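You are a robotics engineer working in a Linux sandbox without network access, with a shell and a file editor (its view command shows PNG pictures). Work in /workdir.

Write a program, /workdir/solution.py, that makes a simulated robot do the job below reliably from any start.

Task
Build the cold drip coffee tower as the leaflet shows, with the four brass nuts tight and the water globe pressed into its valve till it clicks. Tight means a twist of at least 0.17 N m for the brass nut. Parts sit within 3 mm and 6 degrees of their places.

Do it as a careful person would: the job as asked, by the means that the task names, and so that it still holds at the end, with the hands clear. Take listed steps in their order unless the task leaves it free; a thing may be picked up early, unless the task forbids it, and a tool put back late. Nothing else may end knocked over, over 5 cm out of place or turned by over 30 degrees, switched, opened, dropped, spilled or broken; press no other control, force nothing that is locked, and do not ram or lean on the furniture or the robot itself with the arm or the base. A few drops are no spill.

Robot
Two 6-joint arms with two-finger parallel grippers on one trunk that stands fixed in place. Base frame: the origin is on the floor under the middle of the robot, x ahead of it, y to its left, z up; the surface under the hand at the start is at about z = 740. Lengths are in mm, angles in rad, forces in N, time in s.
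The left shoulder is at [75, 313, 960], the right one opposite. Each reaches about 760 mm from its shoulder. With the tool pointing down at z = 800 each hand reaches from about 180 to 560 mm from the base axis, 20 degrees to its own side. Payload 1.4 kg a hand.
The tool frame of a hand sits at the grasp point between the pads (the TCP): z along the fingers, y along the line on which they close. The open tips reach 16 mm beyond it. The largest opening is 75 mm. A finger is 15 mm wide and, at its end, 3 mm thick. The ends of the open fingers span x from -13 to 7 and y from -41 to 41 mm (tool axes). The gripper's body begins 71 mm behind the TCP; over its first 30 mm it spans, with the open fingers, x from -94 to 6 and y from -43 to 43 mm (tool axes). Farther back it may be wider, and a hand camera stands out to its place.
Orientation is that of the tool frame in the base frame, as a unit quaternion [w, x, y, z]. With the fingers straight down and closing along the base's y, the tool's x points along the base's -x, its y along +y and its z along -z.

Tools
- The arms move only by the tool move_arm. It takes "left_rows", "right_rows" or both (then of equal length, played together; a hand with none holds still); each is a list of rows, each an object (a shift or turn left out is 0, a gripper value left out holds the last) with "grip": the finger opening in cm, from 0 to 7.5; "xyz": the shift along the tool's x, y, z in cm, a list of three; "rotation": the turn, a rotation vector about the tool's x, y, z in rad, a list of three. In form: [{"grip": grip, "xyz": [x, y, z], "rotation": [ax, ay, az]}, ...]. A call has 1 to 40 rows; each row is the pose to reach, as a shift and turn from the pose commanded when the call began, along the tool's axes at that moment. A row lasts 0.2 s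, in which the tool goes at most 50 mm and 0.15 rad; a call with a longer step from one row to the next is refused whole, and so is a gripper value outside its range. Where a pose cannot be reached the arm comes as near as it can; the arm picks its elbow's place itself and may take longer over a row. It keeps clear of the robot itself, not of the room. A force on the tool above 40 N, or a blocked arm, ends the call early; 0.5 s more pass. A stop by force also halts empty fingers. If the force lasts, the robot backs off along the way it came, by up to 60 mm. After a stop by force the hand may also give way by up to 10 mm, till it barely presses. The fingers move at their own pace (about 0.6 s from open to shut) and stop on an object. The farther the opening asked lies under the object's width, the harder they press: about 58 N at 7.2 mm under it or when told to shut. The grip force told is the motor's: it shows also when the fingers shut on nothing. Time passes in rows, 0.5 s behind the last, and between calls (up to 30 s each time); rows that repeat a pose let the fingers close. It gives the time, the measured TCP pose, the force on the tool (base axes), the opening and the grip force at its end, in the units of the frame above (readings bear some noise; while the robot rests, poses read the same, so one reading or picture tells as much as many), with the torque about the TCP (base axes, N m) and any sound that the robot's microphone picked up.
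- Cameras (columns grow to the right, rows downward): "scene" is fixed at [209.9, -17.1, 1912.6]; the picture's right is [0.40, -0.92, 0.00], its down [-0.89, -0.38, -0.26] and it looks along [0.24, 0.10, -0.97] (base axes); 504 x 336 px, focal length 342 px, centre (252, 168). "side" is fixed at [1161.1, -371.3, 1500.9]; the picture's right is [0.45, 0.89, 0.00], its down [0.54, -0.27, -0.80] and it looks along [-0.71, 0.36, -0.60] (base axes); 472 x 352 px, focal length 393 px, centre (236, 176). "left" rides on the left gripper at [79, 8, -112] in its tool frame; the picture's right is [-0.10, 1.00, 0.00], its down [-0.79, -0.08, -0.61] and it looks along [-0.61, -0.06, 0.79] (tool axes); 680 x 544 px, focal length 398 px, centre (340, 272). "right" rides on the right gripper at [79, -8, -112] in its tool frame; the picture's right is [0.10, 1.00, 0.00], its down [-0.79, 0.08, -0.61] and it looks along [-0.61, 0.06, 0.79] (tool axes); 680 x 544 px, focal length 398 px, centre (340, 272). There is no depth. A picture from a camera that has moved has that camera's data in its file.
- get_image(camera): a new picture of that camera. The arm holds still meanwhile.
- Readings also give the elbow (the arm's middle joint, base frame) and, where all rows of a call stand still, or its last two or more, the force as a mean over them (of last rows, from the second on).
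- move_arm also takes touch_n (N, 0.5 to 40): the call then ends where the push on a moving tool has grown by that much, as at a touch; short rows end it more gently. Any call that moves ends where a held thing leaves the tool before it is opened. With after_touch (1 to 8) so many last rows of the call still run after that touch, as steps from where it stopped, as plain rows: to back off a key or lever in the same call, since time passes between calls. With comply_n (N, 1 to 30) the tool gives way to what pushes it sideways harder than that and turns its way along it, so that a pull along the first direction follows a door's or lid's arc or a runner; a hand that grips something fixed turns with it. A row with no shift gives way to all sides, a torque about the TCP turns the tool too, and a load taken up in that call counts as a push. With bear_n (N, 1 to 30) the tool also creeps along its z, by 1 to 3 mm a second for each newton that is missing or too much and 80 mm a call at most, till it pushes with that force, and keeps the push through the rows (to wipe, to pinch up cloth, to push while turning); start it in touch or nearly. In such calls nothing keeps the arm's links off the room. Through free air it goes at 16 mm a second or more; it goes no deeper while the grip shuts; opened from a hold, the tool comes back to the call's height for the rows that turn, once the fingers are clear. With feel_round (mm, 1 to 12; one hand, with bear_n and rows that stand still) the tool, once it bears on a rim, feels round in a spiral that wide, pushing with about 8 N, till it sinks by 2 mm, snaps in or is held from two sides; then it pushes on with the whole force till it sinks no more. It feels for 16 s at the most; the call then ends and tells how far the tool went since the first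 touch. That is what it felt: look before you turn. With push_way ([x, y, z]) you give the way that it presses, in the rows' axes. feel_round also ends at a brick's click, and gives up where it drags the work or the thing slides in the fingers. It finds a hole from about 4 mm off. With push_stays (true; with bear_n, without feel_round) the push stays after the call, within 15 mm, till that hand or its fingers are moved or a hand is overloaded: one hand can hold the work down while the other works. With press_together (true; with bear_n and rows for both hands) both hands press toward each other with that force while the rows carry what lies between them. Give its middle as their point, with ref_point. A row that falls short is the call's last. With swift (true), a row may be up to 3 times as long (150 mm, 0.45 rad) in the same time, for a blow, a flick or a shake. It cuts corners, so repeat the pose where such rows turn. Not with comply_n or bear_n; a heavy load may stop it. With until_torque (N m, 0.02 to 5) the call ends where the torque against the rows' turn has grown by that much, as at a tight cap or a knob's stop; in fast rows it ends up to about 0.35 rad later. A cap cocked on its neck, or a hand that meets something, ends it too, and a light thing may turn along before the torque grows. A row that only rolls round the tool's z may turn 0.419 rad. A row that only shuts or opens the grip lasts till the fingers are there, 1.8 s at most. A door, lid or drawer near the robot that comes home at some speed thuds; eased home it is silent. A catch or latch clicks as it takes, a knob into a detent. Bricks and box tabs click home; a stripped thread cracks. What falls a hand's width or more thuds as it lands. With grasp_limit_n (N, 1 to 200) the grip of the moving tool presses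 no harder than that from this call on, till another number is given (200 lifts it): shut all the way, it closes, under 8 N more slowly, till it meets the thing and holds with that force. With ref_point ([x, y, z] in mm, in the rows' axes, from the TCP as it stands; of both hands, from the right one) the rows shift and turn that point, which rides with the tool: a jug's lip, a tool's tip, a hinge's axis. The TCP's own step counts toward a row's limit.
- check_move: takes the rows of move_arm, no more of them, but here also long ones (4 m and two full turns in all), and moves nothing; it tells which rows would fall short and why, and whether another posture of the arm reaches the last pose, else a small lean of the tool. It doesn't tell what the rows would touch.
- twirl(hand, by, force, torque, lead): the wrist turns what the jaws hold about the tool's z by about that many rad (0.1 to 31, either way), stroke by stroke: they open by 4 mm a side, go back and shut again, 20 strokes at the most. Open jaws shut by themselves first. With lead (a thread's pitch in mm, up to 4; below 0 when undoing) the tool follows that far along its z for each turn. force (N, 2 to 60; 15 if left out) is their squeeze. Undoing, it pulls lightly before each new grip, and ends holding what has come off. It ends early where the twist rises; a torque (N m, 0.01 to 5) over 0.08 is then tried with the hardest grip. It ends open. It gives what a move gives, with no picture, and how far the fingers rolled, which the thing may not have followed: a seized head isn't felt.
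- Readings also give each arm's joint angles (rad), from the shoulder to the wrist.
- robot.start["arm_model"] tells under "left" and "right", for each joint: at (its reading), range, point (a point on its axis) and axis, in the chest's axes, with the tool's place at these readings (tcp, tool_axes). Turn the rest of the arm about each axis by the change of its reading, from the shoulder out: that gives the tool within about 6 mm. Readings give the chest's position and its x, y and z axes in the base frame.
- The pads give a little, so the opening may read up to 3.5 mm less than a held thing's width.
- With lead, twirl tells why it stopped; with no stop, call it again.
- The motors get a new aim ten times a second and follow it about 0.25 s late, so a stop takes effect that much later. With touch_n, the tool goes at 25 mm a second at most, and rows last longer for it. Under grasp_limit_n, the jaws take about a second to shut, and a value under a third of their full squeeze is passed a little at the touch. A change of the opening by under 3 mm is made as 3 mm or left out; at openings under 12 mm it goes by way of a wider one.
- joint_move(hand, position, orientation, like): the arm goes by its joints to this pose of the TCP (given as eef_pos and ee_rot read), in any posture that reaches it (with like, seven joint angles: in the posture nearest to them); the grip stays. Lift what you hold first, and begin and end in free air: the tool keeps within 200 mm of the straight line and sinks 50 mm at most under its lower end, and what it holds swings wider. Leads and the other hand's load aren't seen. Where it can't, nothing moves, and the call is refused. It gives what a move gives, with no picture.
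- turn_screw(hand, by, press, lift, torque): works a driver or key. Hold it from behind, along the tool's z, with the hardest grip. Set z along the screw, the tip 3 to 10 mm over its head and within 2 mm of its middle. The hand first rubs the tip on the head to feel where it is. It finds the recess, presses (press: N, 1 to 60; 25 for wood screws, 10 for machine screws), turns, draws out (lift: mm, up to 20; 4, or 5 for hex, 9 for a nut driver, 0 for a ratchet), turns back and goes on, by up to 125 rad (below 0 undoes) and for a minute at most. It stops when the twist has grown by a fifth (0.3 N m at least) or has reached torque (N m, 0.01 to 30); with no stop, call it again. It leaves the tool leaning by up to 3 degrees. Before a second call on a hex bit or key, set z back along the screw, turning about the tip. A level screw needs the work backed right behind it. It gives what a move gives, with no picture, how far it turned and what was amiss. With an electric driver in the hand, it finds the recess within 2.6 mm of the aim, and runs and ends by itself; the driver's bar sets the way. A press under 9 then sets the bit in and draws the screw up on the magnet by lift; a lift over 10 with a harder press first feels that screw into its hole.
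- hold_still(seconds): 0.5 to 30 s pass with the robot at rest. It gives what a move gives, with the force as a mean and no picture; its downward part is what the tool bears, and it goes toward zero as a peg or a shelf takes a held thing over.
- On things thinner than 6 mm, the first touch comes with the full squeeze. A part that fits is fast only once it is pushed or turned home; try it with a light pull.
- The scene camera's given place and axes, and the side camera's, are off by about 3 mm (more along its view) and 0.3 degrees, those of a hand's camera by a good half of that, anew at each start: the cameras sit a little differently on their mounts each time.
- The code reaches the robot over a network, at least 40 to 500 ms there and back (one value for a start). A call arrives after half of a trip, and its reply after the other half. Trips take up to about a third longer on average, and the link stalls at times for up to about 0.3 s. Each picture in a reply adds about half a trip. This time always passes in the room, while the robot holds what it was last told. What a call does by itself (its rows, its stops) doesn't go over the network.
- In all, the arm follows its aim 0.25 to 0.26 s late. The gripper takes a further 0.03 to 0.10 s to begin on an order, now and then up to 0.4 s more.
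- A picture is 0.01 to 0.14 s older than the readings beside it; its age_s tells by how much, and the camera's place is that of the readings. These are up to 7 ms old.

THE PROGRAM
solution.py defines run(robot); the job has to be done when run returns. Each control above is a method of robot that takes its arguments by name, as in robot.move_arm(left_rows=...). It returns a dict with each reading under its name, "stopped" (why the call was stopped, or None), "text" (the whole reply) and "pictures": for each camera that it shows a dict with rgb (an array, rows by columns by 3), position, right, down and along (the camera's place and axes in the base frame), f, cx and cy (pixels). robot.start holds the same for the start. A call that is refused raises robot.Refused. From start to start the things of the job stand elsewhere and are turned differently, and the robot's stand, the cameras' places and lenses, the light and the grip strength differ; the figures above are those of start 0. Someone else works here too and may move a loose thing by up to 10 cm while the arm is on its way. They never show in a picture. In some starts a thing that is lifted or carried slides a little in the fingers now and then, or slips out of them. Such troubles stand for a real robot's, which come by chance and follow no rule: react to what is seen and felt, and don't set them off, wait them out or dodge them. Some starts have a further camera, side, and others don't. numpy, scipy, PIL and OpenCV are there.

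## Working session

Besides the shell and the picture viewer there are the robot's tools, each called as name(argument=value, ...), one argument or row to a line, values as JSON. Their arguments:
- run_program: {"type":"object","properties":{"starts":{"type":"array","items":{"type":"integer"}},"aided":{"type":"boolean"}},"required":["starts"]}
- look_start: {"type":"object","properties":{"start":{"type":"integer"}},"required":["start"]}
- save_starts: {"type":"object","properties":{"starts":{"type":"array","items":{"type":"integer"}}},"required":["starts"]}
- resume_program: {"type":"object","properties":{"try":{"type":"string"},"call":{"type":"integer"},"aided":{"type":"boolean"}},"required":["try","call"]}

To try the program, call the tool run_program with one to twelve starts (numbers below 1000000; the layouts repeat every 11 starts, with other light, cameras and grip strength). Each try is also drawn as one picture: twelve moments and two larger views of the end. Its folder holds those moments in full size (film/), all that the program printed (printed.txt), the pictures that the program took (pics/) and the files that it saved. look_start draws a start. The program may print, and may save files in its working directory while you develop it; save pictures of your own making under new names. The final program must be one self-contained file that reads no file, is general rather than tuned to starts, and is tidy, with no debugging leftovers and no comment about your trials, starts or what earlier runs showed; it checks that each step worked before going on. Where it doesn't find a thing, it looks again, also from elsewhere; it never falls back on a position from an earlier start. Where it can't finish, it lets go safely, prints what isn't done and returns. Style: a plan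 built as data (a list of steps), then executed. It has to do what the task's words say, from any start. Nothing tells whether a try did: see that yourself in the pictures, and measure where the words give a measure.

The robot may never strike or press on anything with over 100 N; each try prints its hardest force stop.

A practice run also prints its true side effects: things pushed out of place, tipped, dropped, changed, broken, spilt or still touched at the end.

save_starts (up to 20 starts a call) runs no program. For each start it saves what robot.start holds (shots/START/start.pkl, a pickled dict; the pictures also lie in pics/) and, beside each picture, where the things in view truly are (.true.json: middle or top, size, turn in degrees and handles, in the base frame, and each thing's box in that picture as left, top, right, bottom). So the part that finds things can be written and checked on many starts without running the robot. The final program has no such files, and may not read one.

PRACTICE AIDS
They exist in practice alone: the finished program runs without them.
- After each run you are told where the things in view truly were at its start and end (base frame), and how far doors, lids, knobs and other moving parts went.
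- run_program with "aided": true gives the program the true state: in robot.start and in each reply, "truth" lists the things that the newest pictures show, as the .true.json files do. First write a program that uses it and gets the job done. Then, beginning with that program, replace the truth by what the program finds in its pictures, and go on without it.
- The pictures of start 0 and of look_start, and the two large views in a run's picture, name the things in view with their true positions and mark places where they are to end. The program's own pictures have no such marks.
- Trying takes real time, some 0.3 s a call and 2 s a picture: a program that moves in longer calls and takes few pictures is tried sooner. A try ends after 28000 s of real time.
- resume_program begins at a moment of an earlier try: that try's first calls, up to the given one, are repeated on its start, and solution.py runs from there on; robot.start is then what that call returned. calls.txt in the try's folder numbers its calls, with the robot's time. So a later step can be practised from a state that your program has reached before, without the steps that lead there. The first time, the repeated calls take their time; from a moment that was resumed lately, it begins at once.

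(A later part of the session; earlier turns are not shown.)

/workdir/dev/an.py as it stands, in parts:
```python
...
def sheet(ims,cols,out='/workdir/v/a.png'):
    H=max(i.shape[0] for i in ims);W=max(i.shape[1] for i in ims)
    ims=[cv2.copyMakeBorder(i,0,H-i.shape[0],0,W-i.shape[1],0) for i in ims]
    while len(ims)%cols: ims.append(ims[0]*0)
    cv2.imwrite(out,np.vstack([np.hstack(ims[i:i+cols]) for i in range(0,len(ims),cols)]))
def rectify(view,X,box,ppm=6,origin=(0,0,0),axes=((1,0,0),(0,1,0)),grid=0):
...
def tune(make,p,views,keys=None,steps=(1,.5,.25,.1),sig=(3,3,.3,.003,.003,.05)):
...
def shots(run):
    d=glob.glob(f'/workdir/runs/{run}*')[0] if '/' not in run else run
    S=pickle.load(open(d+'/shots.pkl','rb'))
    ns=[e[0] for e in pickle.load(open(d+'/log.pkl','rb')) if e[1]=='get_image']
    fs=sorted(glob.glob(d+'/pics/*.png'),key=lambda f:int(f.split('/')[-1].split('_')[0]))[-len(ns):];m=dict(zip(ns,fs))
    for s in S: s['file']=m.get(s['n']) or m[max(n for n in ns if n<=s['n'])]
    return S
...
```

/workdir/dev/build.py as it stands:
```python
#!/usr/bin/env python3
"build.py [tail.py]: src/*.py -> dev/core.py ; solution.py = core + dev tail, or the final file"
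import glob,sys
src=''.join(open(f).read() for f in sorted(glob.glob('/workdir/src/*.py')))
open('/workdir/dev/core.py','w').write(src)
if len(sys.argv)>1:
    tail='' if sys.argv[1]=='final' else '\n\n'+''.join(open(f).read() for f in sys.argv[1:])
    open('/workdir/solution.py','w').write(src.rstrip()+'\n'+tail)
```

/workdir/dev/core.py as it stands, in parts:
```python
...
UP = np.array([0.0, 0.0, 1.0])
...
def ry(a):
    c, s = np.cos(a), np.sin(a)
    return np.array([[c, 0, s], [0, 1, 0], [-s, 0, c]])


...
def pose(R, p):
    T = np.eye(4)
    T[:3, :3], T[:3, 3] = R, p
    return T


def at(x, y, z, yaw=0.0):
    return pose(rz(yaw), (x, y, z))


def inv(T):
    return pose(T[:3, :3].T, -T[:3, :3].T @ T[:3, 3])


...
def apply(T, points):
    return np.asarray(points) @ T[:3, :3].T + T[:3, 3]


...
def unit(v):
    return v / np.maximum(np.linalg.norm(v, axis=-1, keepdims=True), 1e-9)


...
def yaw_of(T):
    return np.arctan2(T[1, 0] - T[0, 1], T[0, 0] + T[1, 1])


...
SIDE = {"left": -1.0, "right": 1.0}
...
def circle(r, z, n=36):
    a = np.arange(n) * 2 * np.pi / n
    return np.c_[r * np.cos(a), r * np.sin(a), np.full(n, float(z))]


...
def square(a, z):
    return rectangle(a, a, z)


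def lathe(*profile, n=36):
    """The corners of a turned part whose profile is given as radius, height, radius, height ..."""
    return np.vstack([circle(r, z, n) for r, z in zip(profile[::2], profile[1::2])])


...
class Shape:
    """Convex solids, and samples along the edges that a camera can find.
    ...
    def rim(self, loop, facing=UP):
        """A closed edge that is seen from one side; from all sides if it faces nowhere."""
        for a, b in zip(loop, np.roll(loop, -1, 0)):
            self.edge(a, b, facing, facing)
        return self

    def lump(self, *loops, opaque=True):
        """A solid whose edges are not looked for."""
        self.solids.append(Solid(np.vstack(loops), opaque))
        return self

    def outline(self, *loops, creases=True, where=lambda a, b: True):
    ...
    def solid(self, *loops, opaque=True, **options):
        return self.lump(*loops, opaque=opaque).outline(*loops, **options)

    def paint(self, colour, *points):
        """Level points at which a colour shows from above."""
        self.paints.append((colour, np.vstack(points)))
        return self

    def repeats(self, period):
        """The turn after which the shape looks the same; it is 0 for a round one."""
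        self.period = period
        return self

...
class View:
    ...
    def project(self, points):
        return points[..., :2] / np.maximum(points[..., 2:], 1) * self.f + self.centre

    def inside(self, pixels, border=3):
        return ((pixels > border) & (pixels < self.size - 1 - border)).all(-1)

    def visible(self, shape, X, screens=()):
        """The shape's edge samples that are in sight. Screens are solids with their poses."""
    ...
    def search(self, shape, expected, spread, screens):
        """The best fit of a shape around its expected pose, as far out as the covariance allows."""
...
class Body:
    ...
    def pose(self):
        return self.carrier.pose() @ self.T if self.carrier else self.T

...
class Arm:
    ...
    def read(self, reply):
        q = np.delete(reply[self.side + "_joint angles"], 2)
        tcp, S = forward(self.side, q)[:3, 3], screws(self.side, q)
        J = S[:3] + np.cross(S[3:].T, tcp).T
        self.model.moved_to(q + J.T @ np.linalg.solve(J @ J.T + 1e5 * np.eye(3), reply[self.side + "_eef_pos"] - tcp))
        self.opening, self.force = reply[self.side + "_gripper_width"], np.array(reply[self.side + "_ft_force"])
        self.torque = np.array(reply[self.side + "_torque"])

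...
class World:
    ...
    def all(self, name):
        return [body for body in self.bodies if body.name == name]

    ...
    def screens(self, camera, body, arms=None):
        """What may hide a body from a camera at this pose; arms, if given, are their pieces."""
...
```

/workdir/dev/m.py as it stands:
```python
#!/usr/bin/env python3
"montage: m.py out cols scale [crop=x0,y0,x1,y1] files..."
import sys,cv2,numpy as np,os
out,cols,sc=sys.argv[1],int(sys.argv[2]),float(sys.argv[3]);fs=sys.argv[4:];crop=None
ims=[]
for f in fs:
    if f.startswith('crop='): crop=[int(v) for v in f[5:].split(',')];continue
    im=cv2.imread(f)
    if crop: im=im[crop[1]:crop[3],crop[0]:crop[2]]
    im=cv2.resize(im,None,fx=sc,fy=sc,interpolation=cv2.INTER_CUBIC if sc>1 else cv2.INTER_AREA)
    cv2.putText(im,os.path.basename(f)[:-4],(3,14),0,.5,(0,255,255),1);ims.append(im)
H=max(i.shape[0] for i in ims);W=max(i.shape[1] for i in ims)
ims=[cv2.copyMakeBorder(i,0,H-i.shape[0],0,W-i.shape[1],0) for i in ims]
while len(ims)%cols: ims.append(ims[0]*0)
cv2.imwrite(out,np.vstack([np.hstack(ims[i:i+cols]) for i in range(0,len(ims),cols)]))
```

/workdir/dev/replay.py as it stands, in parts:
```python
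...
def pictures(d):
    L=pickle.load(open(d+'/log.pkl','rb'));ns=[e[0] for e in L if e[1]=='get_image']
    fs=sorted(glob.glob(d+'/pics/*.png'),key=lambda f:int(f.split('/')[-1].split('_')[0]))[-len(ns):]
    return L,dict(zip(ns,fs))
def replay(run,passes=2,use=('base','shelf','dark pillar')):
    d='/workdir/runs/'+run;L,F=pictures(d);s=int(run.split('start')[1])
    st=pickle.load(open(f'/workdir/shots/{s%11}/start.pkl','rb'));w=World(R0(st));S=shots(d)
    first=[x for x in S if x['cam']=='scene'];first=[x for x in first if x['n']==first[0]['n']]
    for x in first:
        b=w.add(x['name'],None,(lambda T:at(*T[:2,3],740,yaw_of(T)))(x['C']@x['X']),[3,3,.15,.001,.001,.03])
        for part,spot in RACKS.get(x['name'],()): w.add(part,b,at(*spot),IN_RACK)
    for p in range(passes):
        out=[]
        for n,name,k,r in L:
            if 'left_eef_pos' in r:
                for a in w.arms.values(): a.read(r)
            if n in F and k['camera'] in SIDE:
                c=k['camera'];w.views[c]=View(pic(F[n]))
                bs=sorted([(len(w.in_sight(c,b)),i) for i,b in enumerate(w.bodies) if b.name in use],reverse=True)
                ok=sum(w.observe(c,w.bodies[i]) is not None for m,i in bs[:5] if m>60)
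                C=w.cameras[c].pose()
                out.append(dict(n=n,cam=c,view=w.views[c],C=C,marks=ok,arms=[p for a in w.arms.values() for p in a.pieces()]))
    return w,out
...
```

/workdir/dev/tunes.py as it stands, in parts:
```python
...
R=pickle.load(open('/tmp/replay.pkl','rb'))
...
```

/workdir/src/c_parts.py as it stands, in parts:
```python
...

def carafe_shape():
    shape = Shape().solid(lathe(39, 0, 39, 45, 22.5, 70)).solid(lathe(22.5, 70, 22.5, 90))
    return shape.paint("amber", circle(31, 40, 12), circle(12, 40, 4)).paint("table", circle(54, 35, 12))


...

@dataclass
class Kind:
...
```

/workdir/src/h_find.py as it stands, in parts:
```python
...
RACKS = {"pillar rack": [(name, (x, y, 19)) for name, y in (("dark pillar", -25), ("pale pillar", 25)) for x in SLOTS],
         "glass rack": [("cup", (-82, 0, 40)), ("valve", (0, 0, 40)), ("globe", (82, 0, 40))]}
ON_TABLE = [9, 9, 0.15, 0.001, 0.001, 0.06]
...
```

```bash
cd /workdir/dev && cat > t.py <<'EOF'
import sys;sys.argv=['','none']
exec(open('tunes.py').read().split("which=")[0])
def rel(name,shape,least=60):
    out=[];rs=[]
    for r,(w,O) in R.items():
        b=w.all(name)[0];rack=w.all('glass rack')[0]
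        for o in O:
            X=inv(o['C'])@rack.pose();sc=w.screens(o['C'],rack,o['arms'])
            if len(o['view'].visible(rack.shape,X,sc))<150 or np.linalg.norm(X[:3,3])>480: continue
            f=o['view'].search(rack.shape,X,np.diag(np.square([5,5,3,.01,.01,.03])),sc)
            if not f or f.score<.6: continue
            Y=f.X@b.T;sc=[(s,f.X@inv(X)@T) for s,T in w.screens(o['C'],b,o['arms'])]
            if len(o['view'].visible(shape,Y,sc))<least: continue
            g=o['view'].search(shape,Y,np.diag(np.square([3,3,.3,.002,.002,.1])),sc)
            if g and g.score>.25: T=inv(f.X)@g.X;rs.append(np.r_[T[:3,3],np.degrees(yaw_of(T)),g.score]);out.append([o['view'],g.X,sc])
    rs=np.array(rs);print(name,len(rs),np.median(rs,0),rs.std(0));return out
cup=lambda r,h,a,b,rb:Shape().outline(lathe(r,0,r,h),creases=False,where=upright_edges).rim(circle(r,h),0*UP).solid(lathe(rb,a,rb,b))
V=rel('cup',cup(27,62,43,56,27.3));tune(cup,dict(r=27,h=62,a=43,b=56,rb=27.3),V[:14],sig=(3,3,.1,.002,.002,.05))
valve=lambda r,t,s,h,k,a,b,z:Shape().solid(lathe(r,0,r,t)).solid(lathe(s,t,s,h)).solid(apply(pose(ry(np.pi/2),(0,0,z)),lathe(k,a,k,b,n=16)))
p=dict(r=25,t=4,s=17,h=22,k=6,a=24,b=29,z=14);V=rel('valve',valve(**p));tune(valve,p,V[:14],sig=(3,3,.1,.002,.002,.05))
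globe=lambda s,r,a,b,c,k,h:Shape().outline(lathe(s,0,r,a,r,b,k,c),creases=False).outline(lathe(k,c,k,h),creases=False,where=upright_edges).rim(circle(k,h),0*UP).rim(circle(r,b),0*UP).rim(circle(k,c),0*UP)
p=dict(s=12,r=42,a=20,b=48,c=67,k=25,h=85);V=rel('globe',globe(**p));tune(globe,p,V[:14],steps=(2,1,.5,.25),sig=(3,3,.1,.002,.002,.05))
EOF
time python3 t.py
```

```text
cup 27 [-85.397   1.112  40.09   -0.497   0.658] [0.838 0.871 0.13  0.954 0.097]
0.744 {'r': 27.25, 'h': 62.1, 'a': 44, 'b': 56, 'rb': 27.55}
valve 31 [-4.671  0.479 40.004 -1.361  0.747] [1.014 0.324 0.103 1.893 0.075]
0.769 {'r': 25.1, 't': 3.9, 's': 17.1, 'h': 22.1, 'k': 4.5, 'a': 24.35, 'b': 29.25, 'z': 13.7}
globe 23 [81.451  1.617 40.02  -0.393  0.346] [1.994 1.153 0.194 1.52  0.051]
0.365 {'s': 15.75, 'r': 42, 'a': 19.75, 'b': 48, 'c': 67.25, 'k': 25, 'h': 84.75}
real	0m23.525s
user	0m23.028s
sys	0m0.692s
```

```bash
cd /workdir/dev && cat > t.py <<'EOF'
import sys;sys.argv=['','none']
exec(open('tunes.py').read().split("which=")[0])
from cal import side
ims=[]
for r,(w,O) in R.items():
    rack=w.all('glass rack')[0];c=[]
    for o in O:
        X=inv(o['C'])@rack.pose();sc=w.screens(o['C'],rack,o['arms'])
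        if len(o['view'].visible(rack.shape,X,sc))<90: continue
        f=o['view'].search(rack.shape,X,np.diag(np.square([5,5,3,.01,.01,.03])),sc)
        if not f: continue
        G=f.X@at(81.5,0,40);e=inv(G)[:3,3];u=o['view'].project(apply(G,[(0,0,0),(0,0,85)]))
        if o['view'].inside(u,20).all() and np.linalg.norm(e)<330: c.append((e[2]/np.linalg.norm(e),o,G,e))
    for el,o,G,e in sorted(c,key=lambda x:x[0])[:2]:
        d=unit(e*(1,1,0));im=rectify(o['view'],G,(-52,52,-20,100),5,(0,0,0),((-d[1],d[0],0),(0,0,1)),10)
        im=np.clip((im.astype(float)-im.mean())*2+128,0,255).astype(np.uint8);cv2.putText(im,f'el {np.degrees(np.arcsin(el)):.0f} e{e.round()}',(40,14),0,.5,(0,255,255));ims.append(im)
sheet(ims,3)
EOF
time python3 t.py
```

```text
real	0m4.257s
user	0m4.191s
sys	0m0.651s
```

View /workdir/v/a.png

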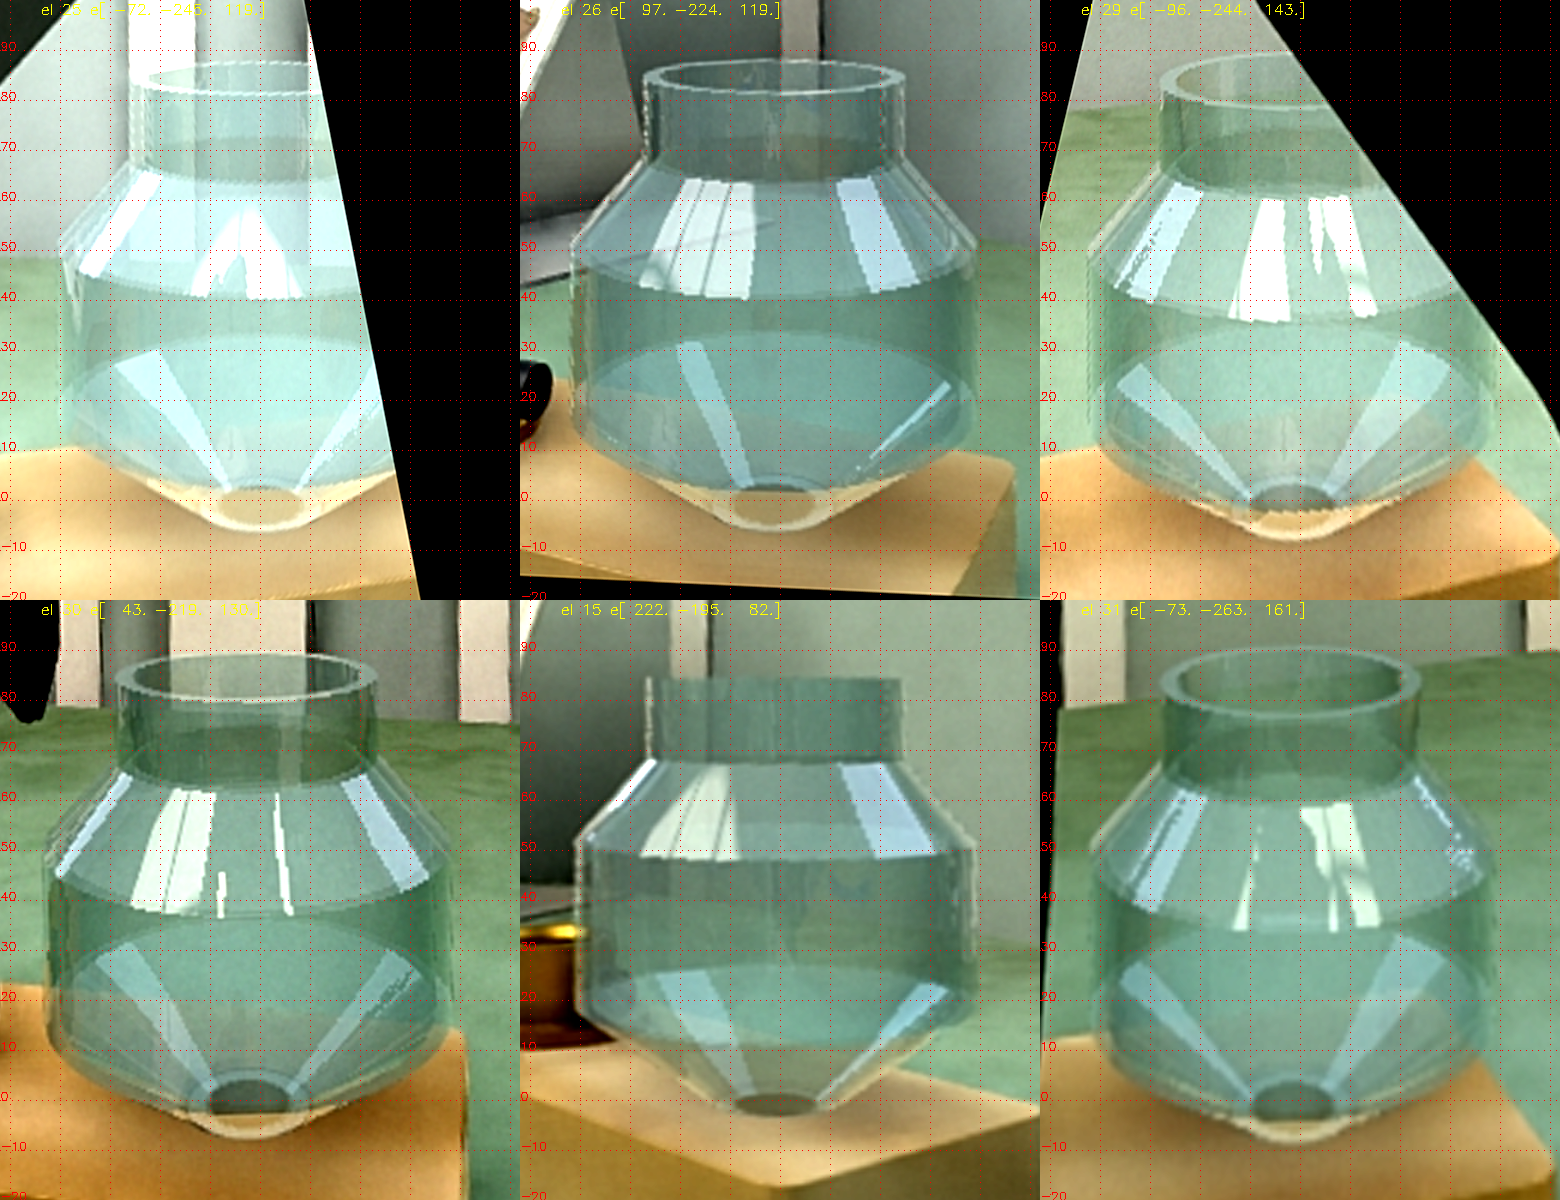

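```bash
cd /workdir/dev && cat > t.py <<'EOF'
import sys;sys.argv=['','none']
exec(open('tunes.py').read().split("which=")[0])
def rel(name,shape,x0,least=60):
    out=[];rs=[]
    for r,(w,O) in R.items():
        b=w.all(name)[0];rack=w.all('glass rack')[0]
        for o in O:
            X=inv(o['C'])@rack.pose();sc=w.screens(o['C'],rack,o['arms'])
            if len(o['view'].visible(rack.shape,X,sc))<100 or np.linalg.norm(X[:3,3])>420: continue
            f=o['view'].search(rack.shape,X,np.diag(np.square([5,5,3,.01,.01,.03])),sc)
            if not f or f.score<.6: continue
            Y=f.X@at(x0,0,40);sc=[(s,f.X@inv(X)@T) for s,T in w.screens(o['C'],b,o['arms'])]
            if len(o['view'].visible(shape,Y,sc))<least: continue
            g=o['view'].search(shape,Y,np.diag(np.square([2,2,.3,.002,.002,.1])),sc)
            if g and g.score>.2: T=inv(f.X)@g.X;rs.append(np.r_[T[:3,3],np.degrees(yaw_of(T)),g.score]);out.append([o['view'],g.X,sc])
    rs=np.array(rs);print(name,len(rs),np.median(rs,0),rs.std(0),np.sort(rs[:,4]).round(2));return out
globe=lambda s,r,a,b,c,k,h:Shape().outline(lathe(s,0,r,a,r,b,k,c)).outline(lathe(k,c,k,h),creases=False,where=upright_edges).rim(circle(k,h),0*UP)
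p=dict(s=12,r=40.2,a=18,b=50,c=68,k=26,h=84.3);V=rel('globe',globe(**p),80,150);p=tune(globe,p,V[:14],steps=(.5,.25),sig=(2,2,.1,.002,.002,.05))
rel('globe',globe(**p),80,150)
g2=lambda s,r,a,b,c,k,h:Shape().outline(lathe(s,0,r,a,r,b,k,c)).rim(circle(k,h),0*UP).rim(circle(k-3,h),0*UP)
rel('globe',g2(**p),80,150)
EOF
time python3 t.py; cd ..; python3 dev/m.py v/b.png 1 3 crop=100,0,280,110 start0/pics/000_scene.png; ls v pics | head -60
```

```text
globe 22 [80.059  2.09  40.043 -0.227  0.448] [1.484 0.89  0.151 1.535 0.061] [0.3  0.34 0.37 0.4  0.42 0.42 0.43 0.43 0.44 0.44 0.45 0.45 0.45 0.45 0.46 0.47 0.48 0.52 0.52 0.52 0.53 0.58]
0.547 {'s': 15.0, 'r': 40.2, 'a': 19.0, 'b': 51.75, 'c': 68, 'k': 26.25, 'h': 84.3}
globe 22 [80.367  2.197 39.956  0.176  0.599] [1.318 0.623 0.237 1.961 0.067] [0.4  0.5  0.52 0.54 0.55 0.55 0.58 0.59 0.59 0.6  0.6  0.6  0.61 0.61 0.61 0.62 0.63 0.63 0.64 0.69 0.71 0.71]
globe 23 [80.381  2.19  39.944  0.07   0.597] [1.292 0.607 0.235 1.641 0.071] [0.37 0.5  0.53 0.53 0.53 0.55 0.57 0.57 0.59 0.6  0.6  0.6  0.6  0.6  0.61 0.61 0.63 0.63 0.64 0.64 0.7  0.7  0.7 ]
pics:

v:
a.png
b.png
c.png
d.png
real	0m11.854s
user	0m11.466s
sys	0m0.584s
```

```bash
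cd /workdir/dev && cat > t2.py <<'EOF'
exec(open('t.py').read().split("globe=lambda")[0])
def fixed(name,shape,x0,least=60):
    out=[]
    for r,(w,O) in R.items():
        b=w.all(name)[0];rack=w.all('glass rack')[0]
        for o in O:
            X=inv(o['C'])@rack.pose();sc=w.screens(o['C'],rack,o['arms'])
            if len(o['view'].visible(rack.shape,X,sc))<100 or np.linalg.norm(X[:3,3])>420: continue
            f=o['view'].search(rack.shape,X,np.diag(np.square([5,5,3,.01,.01,.03])),sc)
            if not f or f.score<.6: continue
            Y=f.X@at(x0,0.3,40);sc=[(s,f.X@inv(X)@T) for s,T in w.screens(o['C'],b,o['arms'])]
            if len(o['view'].visible(shape,Y,sc))>least: out.append([o['view'],Y,sc])
    return out
globe=lambda s,r,a,b,c,k,h:Shape().outline(lathe(s,0,r,a,r,b,k,c)).outline(lathe(k,c,k,h),creases=False,where=upright_edges).rim(circle(k,h),0*UP)
p=dict(s=13,r=40,a=18,b=50,c=68,k=26,h=84.3);p=tune(globe,p,fixed('globe',globe(**p),80,150),steps=(.5,.25),sig=(.7,.15,.1,.002,.002,.05))
rel('globe',globe(**p),80,150)
cup=lambda r,h,a,b,rb:Shape().outline(lathe(r,0,r,h),creases=False,where=upright_edges).rim(circle(r,h),0*UP).solid(lathe(rb,a,rb,b))
p=dict(r=27,h=62,a=44,b=56,rb=27.5);p=tune(cup,p,fixed('cup',cup(**p),-85,100),steps=(.5,.25),sig=(.7,.15,.1,.002,.002,.05))
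rel('cup',cup(**p),-85,100)
EOF
time python3 t2.py; cd ..; ls runs/00[3-7]*/pics | head -80 | tr '\n' ' '
```

```text
0.515 {'s': 13.25, 'r': 39.0, 'a': 19.5, 'b': 51.0, 'c': 68.5, 'k': 26, 'h': 84.55}
globe 22 [80.141  0.081 40.    -0.011  0.579] [0.604 0.563 0.234 1.38  0.06 ] [0.39 0.48 0.5  0.51 0.51 0.54 0.55 0.56 0.57 0.57 0.58 0.58 0.58 0.58 0.59 0.59 0.59 0.6  0.62 0.62 0.65 0.68]
0.701 {'r': 27.25, 'h': 62.5, 'a': 44.5, 'b': 56.5, 'rb': 27.5}
cup 26 [-85.145   0.48   39.969  -0.143   0.755] [0.597 0.47  0.178 1.503 0.068] [0.6  0.61 0.64 0.67 0.67 0.69 0.7  0.7  0.71 0.71 0.72 0.75 0.75 0.76 0.77 0.77 0.77 0.77 0.78 0.8  0.8  0.8  0.8  0.83 0.86 0.87]
runs/003_start0/pics: 000_left.json 000_left.png 000_right.json 000_right.png 000_scene.json 000_scene.png 000_side.json 000_side.png 009_left.json 009_left.png  runs/004_start0/pics: 000_left.json 000_left.png 000_right.json 000_right.png 000_scene.json 000_scene.png 000_side.json 000_side.png 002_left.json 002_left.png 004_left.json 004_left.png 007_left.json 007_left.png 011_left.json 011_left.png 014_left.json 014_left.png 016_left.json 016_left.png  runs/005_start0/pics: 000_left.json 000_left.png 000_right.json 000_right.png 000_scene.json 000_scene.png 000_side.json 000_side.png  runs/006_start0/pics: 000_left.json 000_left.png 000_right.json 000_right.png 000_scene.json 000_scene.png 000_side.json 000_side.png 006_right.json 006_right.png 010_right.json 010_right.png 015_right.json 015_right.png 020_right.json 020_right.png 025_right.json 025_right.png 030_right.json 030_right.png 034_right.json 034_right.png 039_right.json 039_right.png 044_right.json 044_right.png 051_left.json 051_left.png 056_left.json 056_left.png 060_left.json 060_left.png 065_left.json 065_left.png 070_left.json 
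real	0m16.111s
user	0m15.728s
sys	0m0.580s
```

```bash
cd /workdir && python3 - <<'EOF'
s=open('src/c_parts.py').read()
a=s.index('def carafe_shape');b=s.index('@dataclass')
s=s[:a]+'''def vessel(body, neck, top, creases, opaque):
    """A turned glass body with a straight neck of that radius up to its top."""
    shape = Shape().solid(lathe(*body), creases=creases, opaque=opaque)
    return shape.solid(lathe(neck, body[-1], neck, top), creases=False, opaque=False, where=upright_edges).rim(circle(neck, top), 0 * UP)


def carafe_shape():
    shape = vessel((37.8, 0, 39, 1.2, 39, 44.2, 23, 67), 23, 90.3, creases=False, opaque=True)
    return shape.paint("amber", circle(31, 40, 12), circle(12, 40, 4)).paint("table", circle(54, 35, 12))


def globe_shape():
    shape = vessel((13.2, 0, 39, 19.5, 39, 51, 26, 68.5), 26, 84.5, creases=True, opaque=False)
    return shape.lump(lathe(12, 0, 12, -18), opaque=False)


def cup_shape():
    shape = Shape().solid(lathe(27.25, 0, 27.25, 62.3), creases=False, opaque=False, where=upright_edges)
    shape.rim(circle(27.25, 62.3), 0 * UP).solid(lathe(27.5, 44.3, 27.5, 56.3))
    return shape.lump(lathe(19, 0, 19, -10, 4, -30), opaque=False)


def filter_shape():
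    shape = Shape().solid(lathe(24, 0, 24, 4)).solid(lathe(2.5, 4, 2.5, 62, n=12)).solid(lathe(7.1, 62, 7.1, 74, 5.1, 76, n=16))
    return shape.paint("white", circle(16, 4, 12)).paint("table", circle(32, 0, 12))


def valve_shape():
    shape = Shape().solid(lathe(25, 0, 25, 4)).solid(lathe(17, 4, 17, 22)).lump(lathe(19, 0, 19, -10, 4, -28))
    return shape.solid(apply(pose(ry(np.pi / 2), (0, 0, 13.7)), lathe(4.7, 24.3, 4.7, 29.2, n=16))).repeats(2 * np.pi)


def lid_shape():
    shape = Shape().solid(lathe(28.2, 8, 28.2, 12.5)).solid(lathe(8, 12.5, 8, 30.2, 6, 32.2, n=20)).solid(lathe(20.5, 0, 20.5, 8))
    return shape.paint("brown", circle(21, 12, 12)).paint("brass", circle(3, 26, 4)).paint("table", circle(38, 6, 12))


def nut_shape():
    shape = Shape(step=2.0).solid(lathe(11.9, 0, 11.9, 10.4)).lump(lathe(9, 10.4, 7, 13.5, 2, 15.5))
    return shape.paint("brass", circle(7, 9, 8)).paint("table", circle(22, 4, 12))


'''+s[b:]
open('src/c_parts.py','w').write(s)
s=open('src/h_find.py').read()
s=s.replace('("cup", (-82, 0, 40)), ("valve", (0, 0, 40)), ("globe", (82, 0, 40))','("cup", (-85, 0, 40)), ("valve", (-5, 0, 40)), ("globe", (80, 0, 40))')
open('src/h_find.py','w').write(s)
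EOF
python3 dev/build.py; python3 dev/m.py v/b.png 3 1 runs/004_start0/pics/0{02,04,07,11,14,16}_left.png
```

```text
(no output)
```

View /workdir/v/b.png

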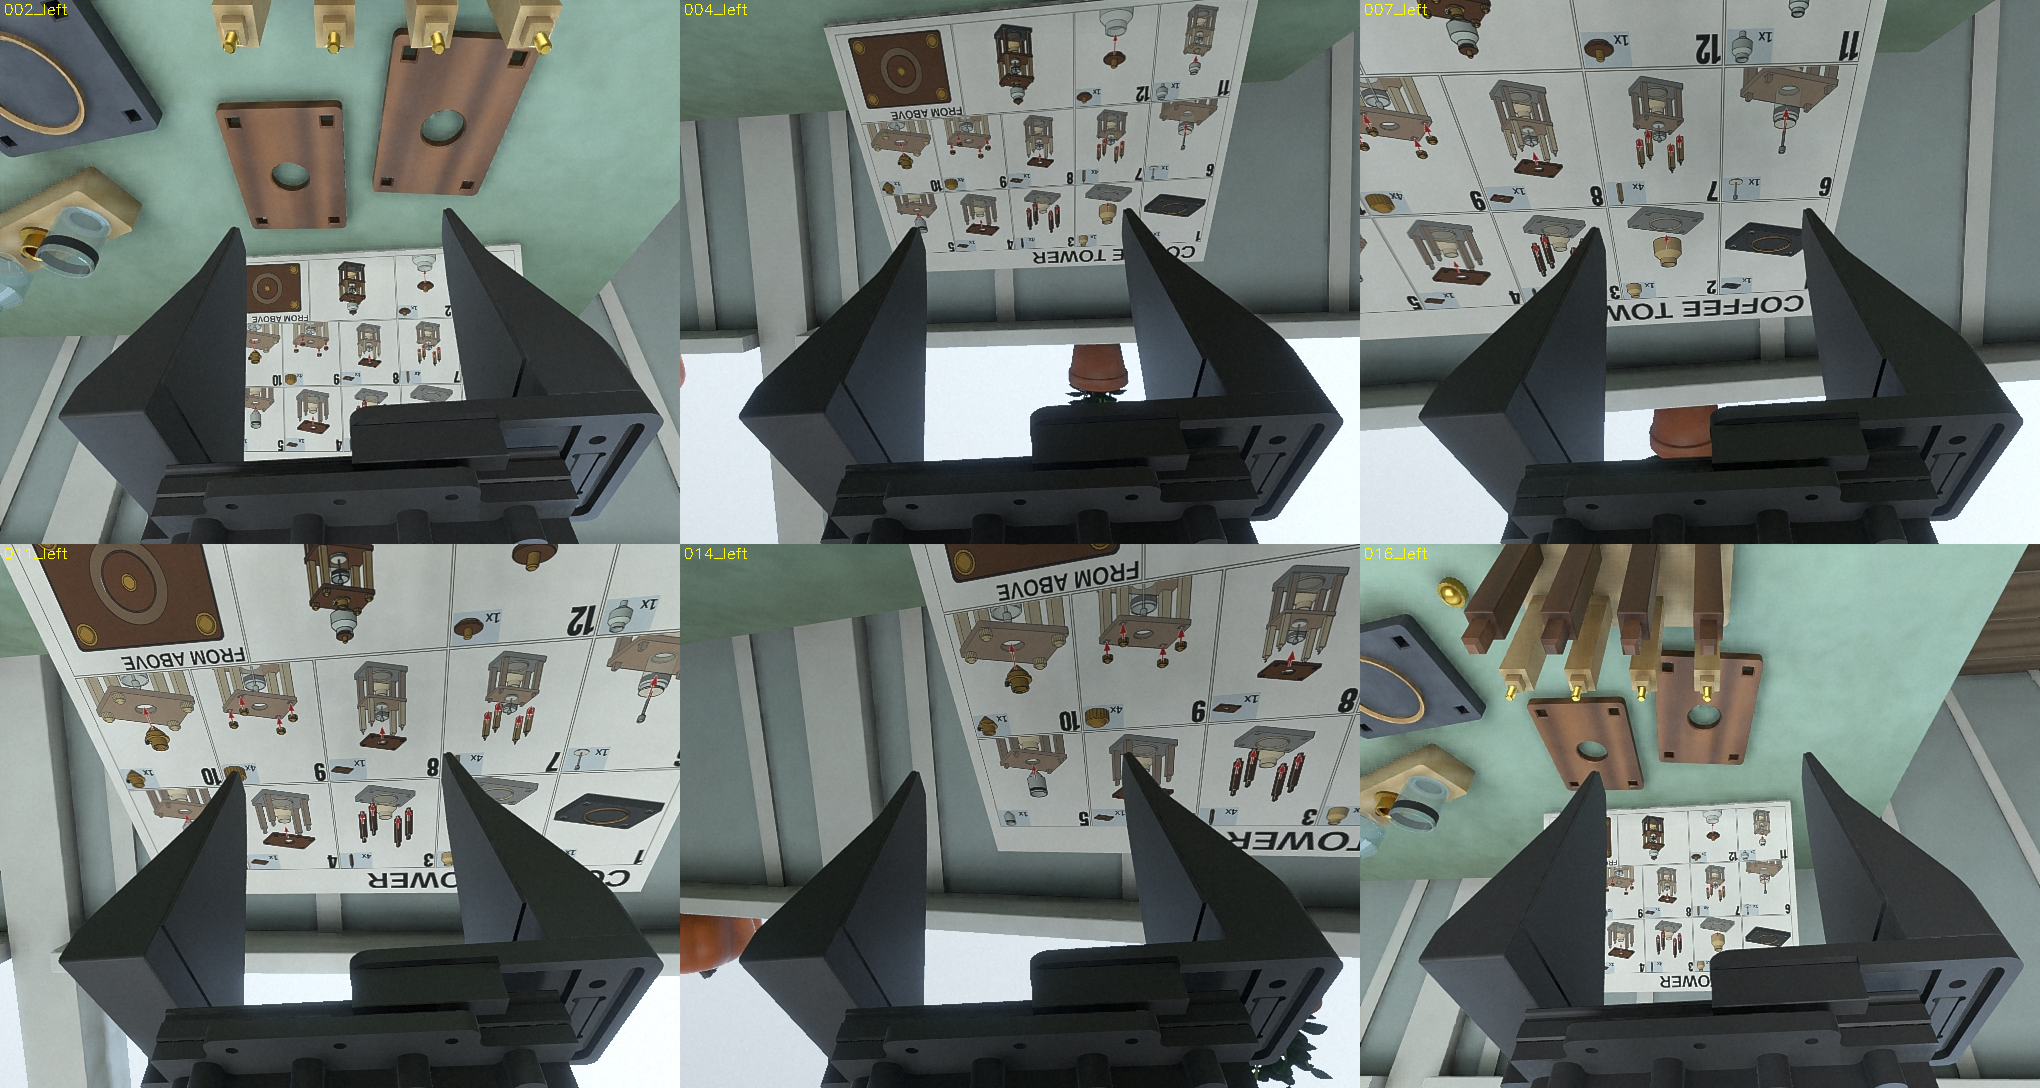

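```bash
cd /workdir/dev && cat > t.py <<'EOF'
from replay import *
d='/workdir/runs/012_start7';L,F=pictures(d)
for n,name,k,r in L:
    if 'left_eef_pos' in r: print(n,round(r['clock']),[round(np.linalg.norm(np.subtract(r[h+'_eef_pos'],(525,-236,778)))) for h in SIDE],end=' | ')
fs=sorted(glob.glob(d+'/film/*'));print([f.split('/')[-1] for f in fs])
print([(s['n'],s['ok'],round(s['score'],2)) for s in shots(d) if s['name']=='filter'])
EOF
python3 t.py; cd ..; python3 dev/m.py v/b.png 4 1 $(ls runs/012_start7/film/*.png | head -8)
```

```text
1 1 [484, 400] | 2 6 [837, 400] | 3 7 [837, 400] | 4 10 [837, 474] | 6 19 [258, 474] | 8 24 [406, 474] | 10 29 [406, 474] | 12 34 [823, 474] | 13 42 [823, 308] | 15 47 [823, 212] | 17 52 [823, 181] | 19 56 [823, 483] | 20 62 [823, 153] | 22 66 [823, 339] | 24 70 [823, 286] | 26 75 [823, 302] | 28 81 [823, 107] | 30 85 [823, 184] | 32 89 [822, 279] | 34 95 [822, 315] | 36 100 [822, 194] | 38 103 [822, 213] | 40 107 [822, 243] | 42 112 [822, 189] | 44 117 [822, 197] | 46 122 [822, 187] | 48 126 [822, 484] | 49 134 [372, 484] | 51 138 [387, 484] | 53 142 [511, 485] | 55 146 [539, 485] | 57 150 [823, 485] | ['00_0s.png', '01_10s.png', '02_24s.png', '03_42s.png', '04_56s.png', '05_70s.png', '06_81s.png', '07_95s.png', '08_107s.png', '09_126s.png', '10_142s.png', '11_150s.png']
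[(5, True, 0.87), (29, False, 0), (31, False, 0)]
```

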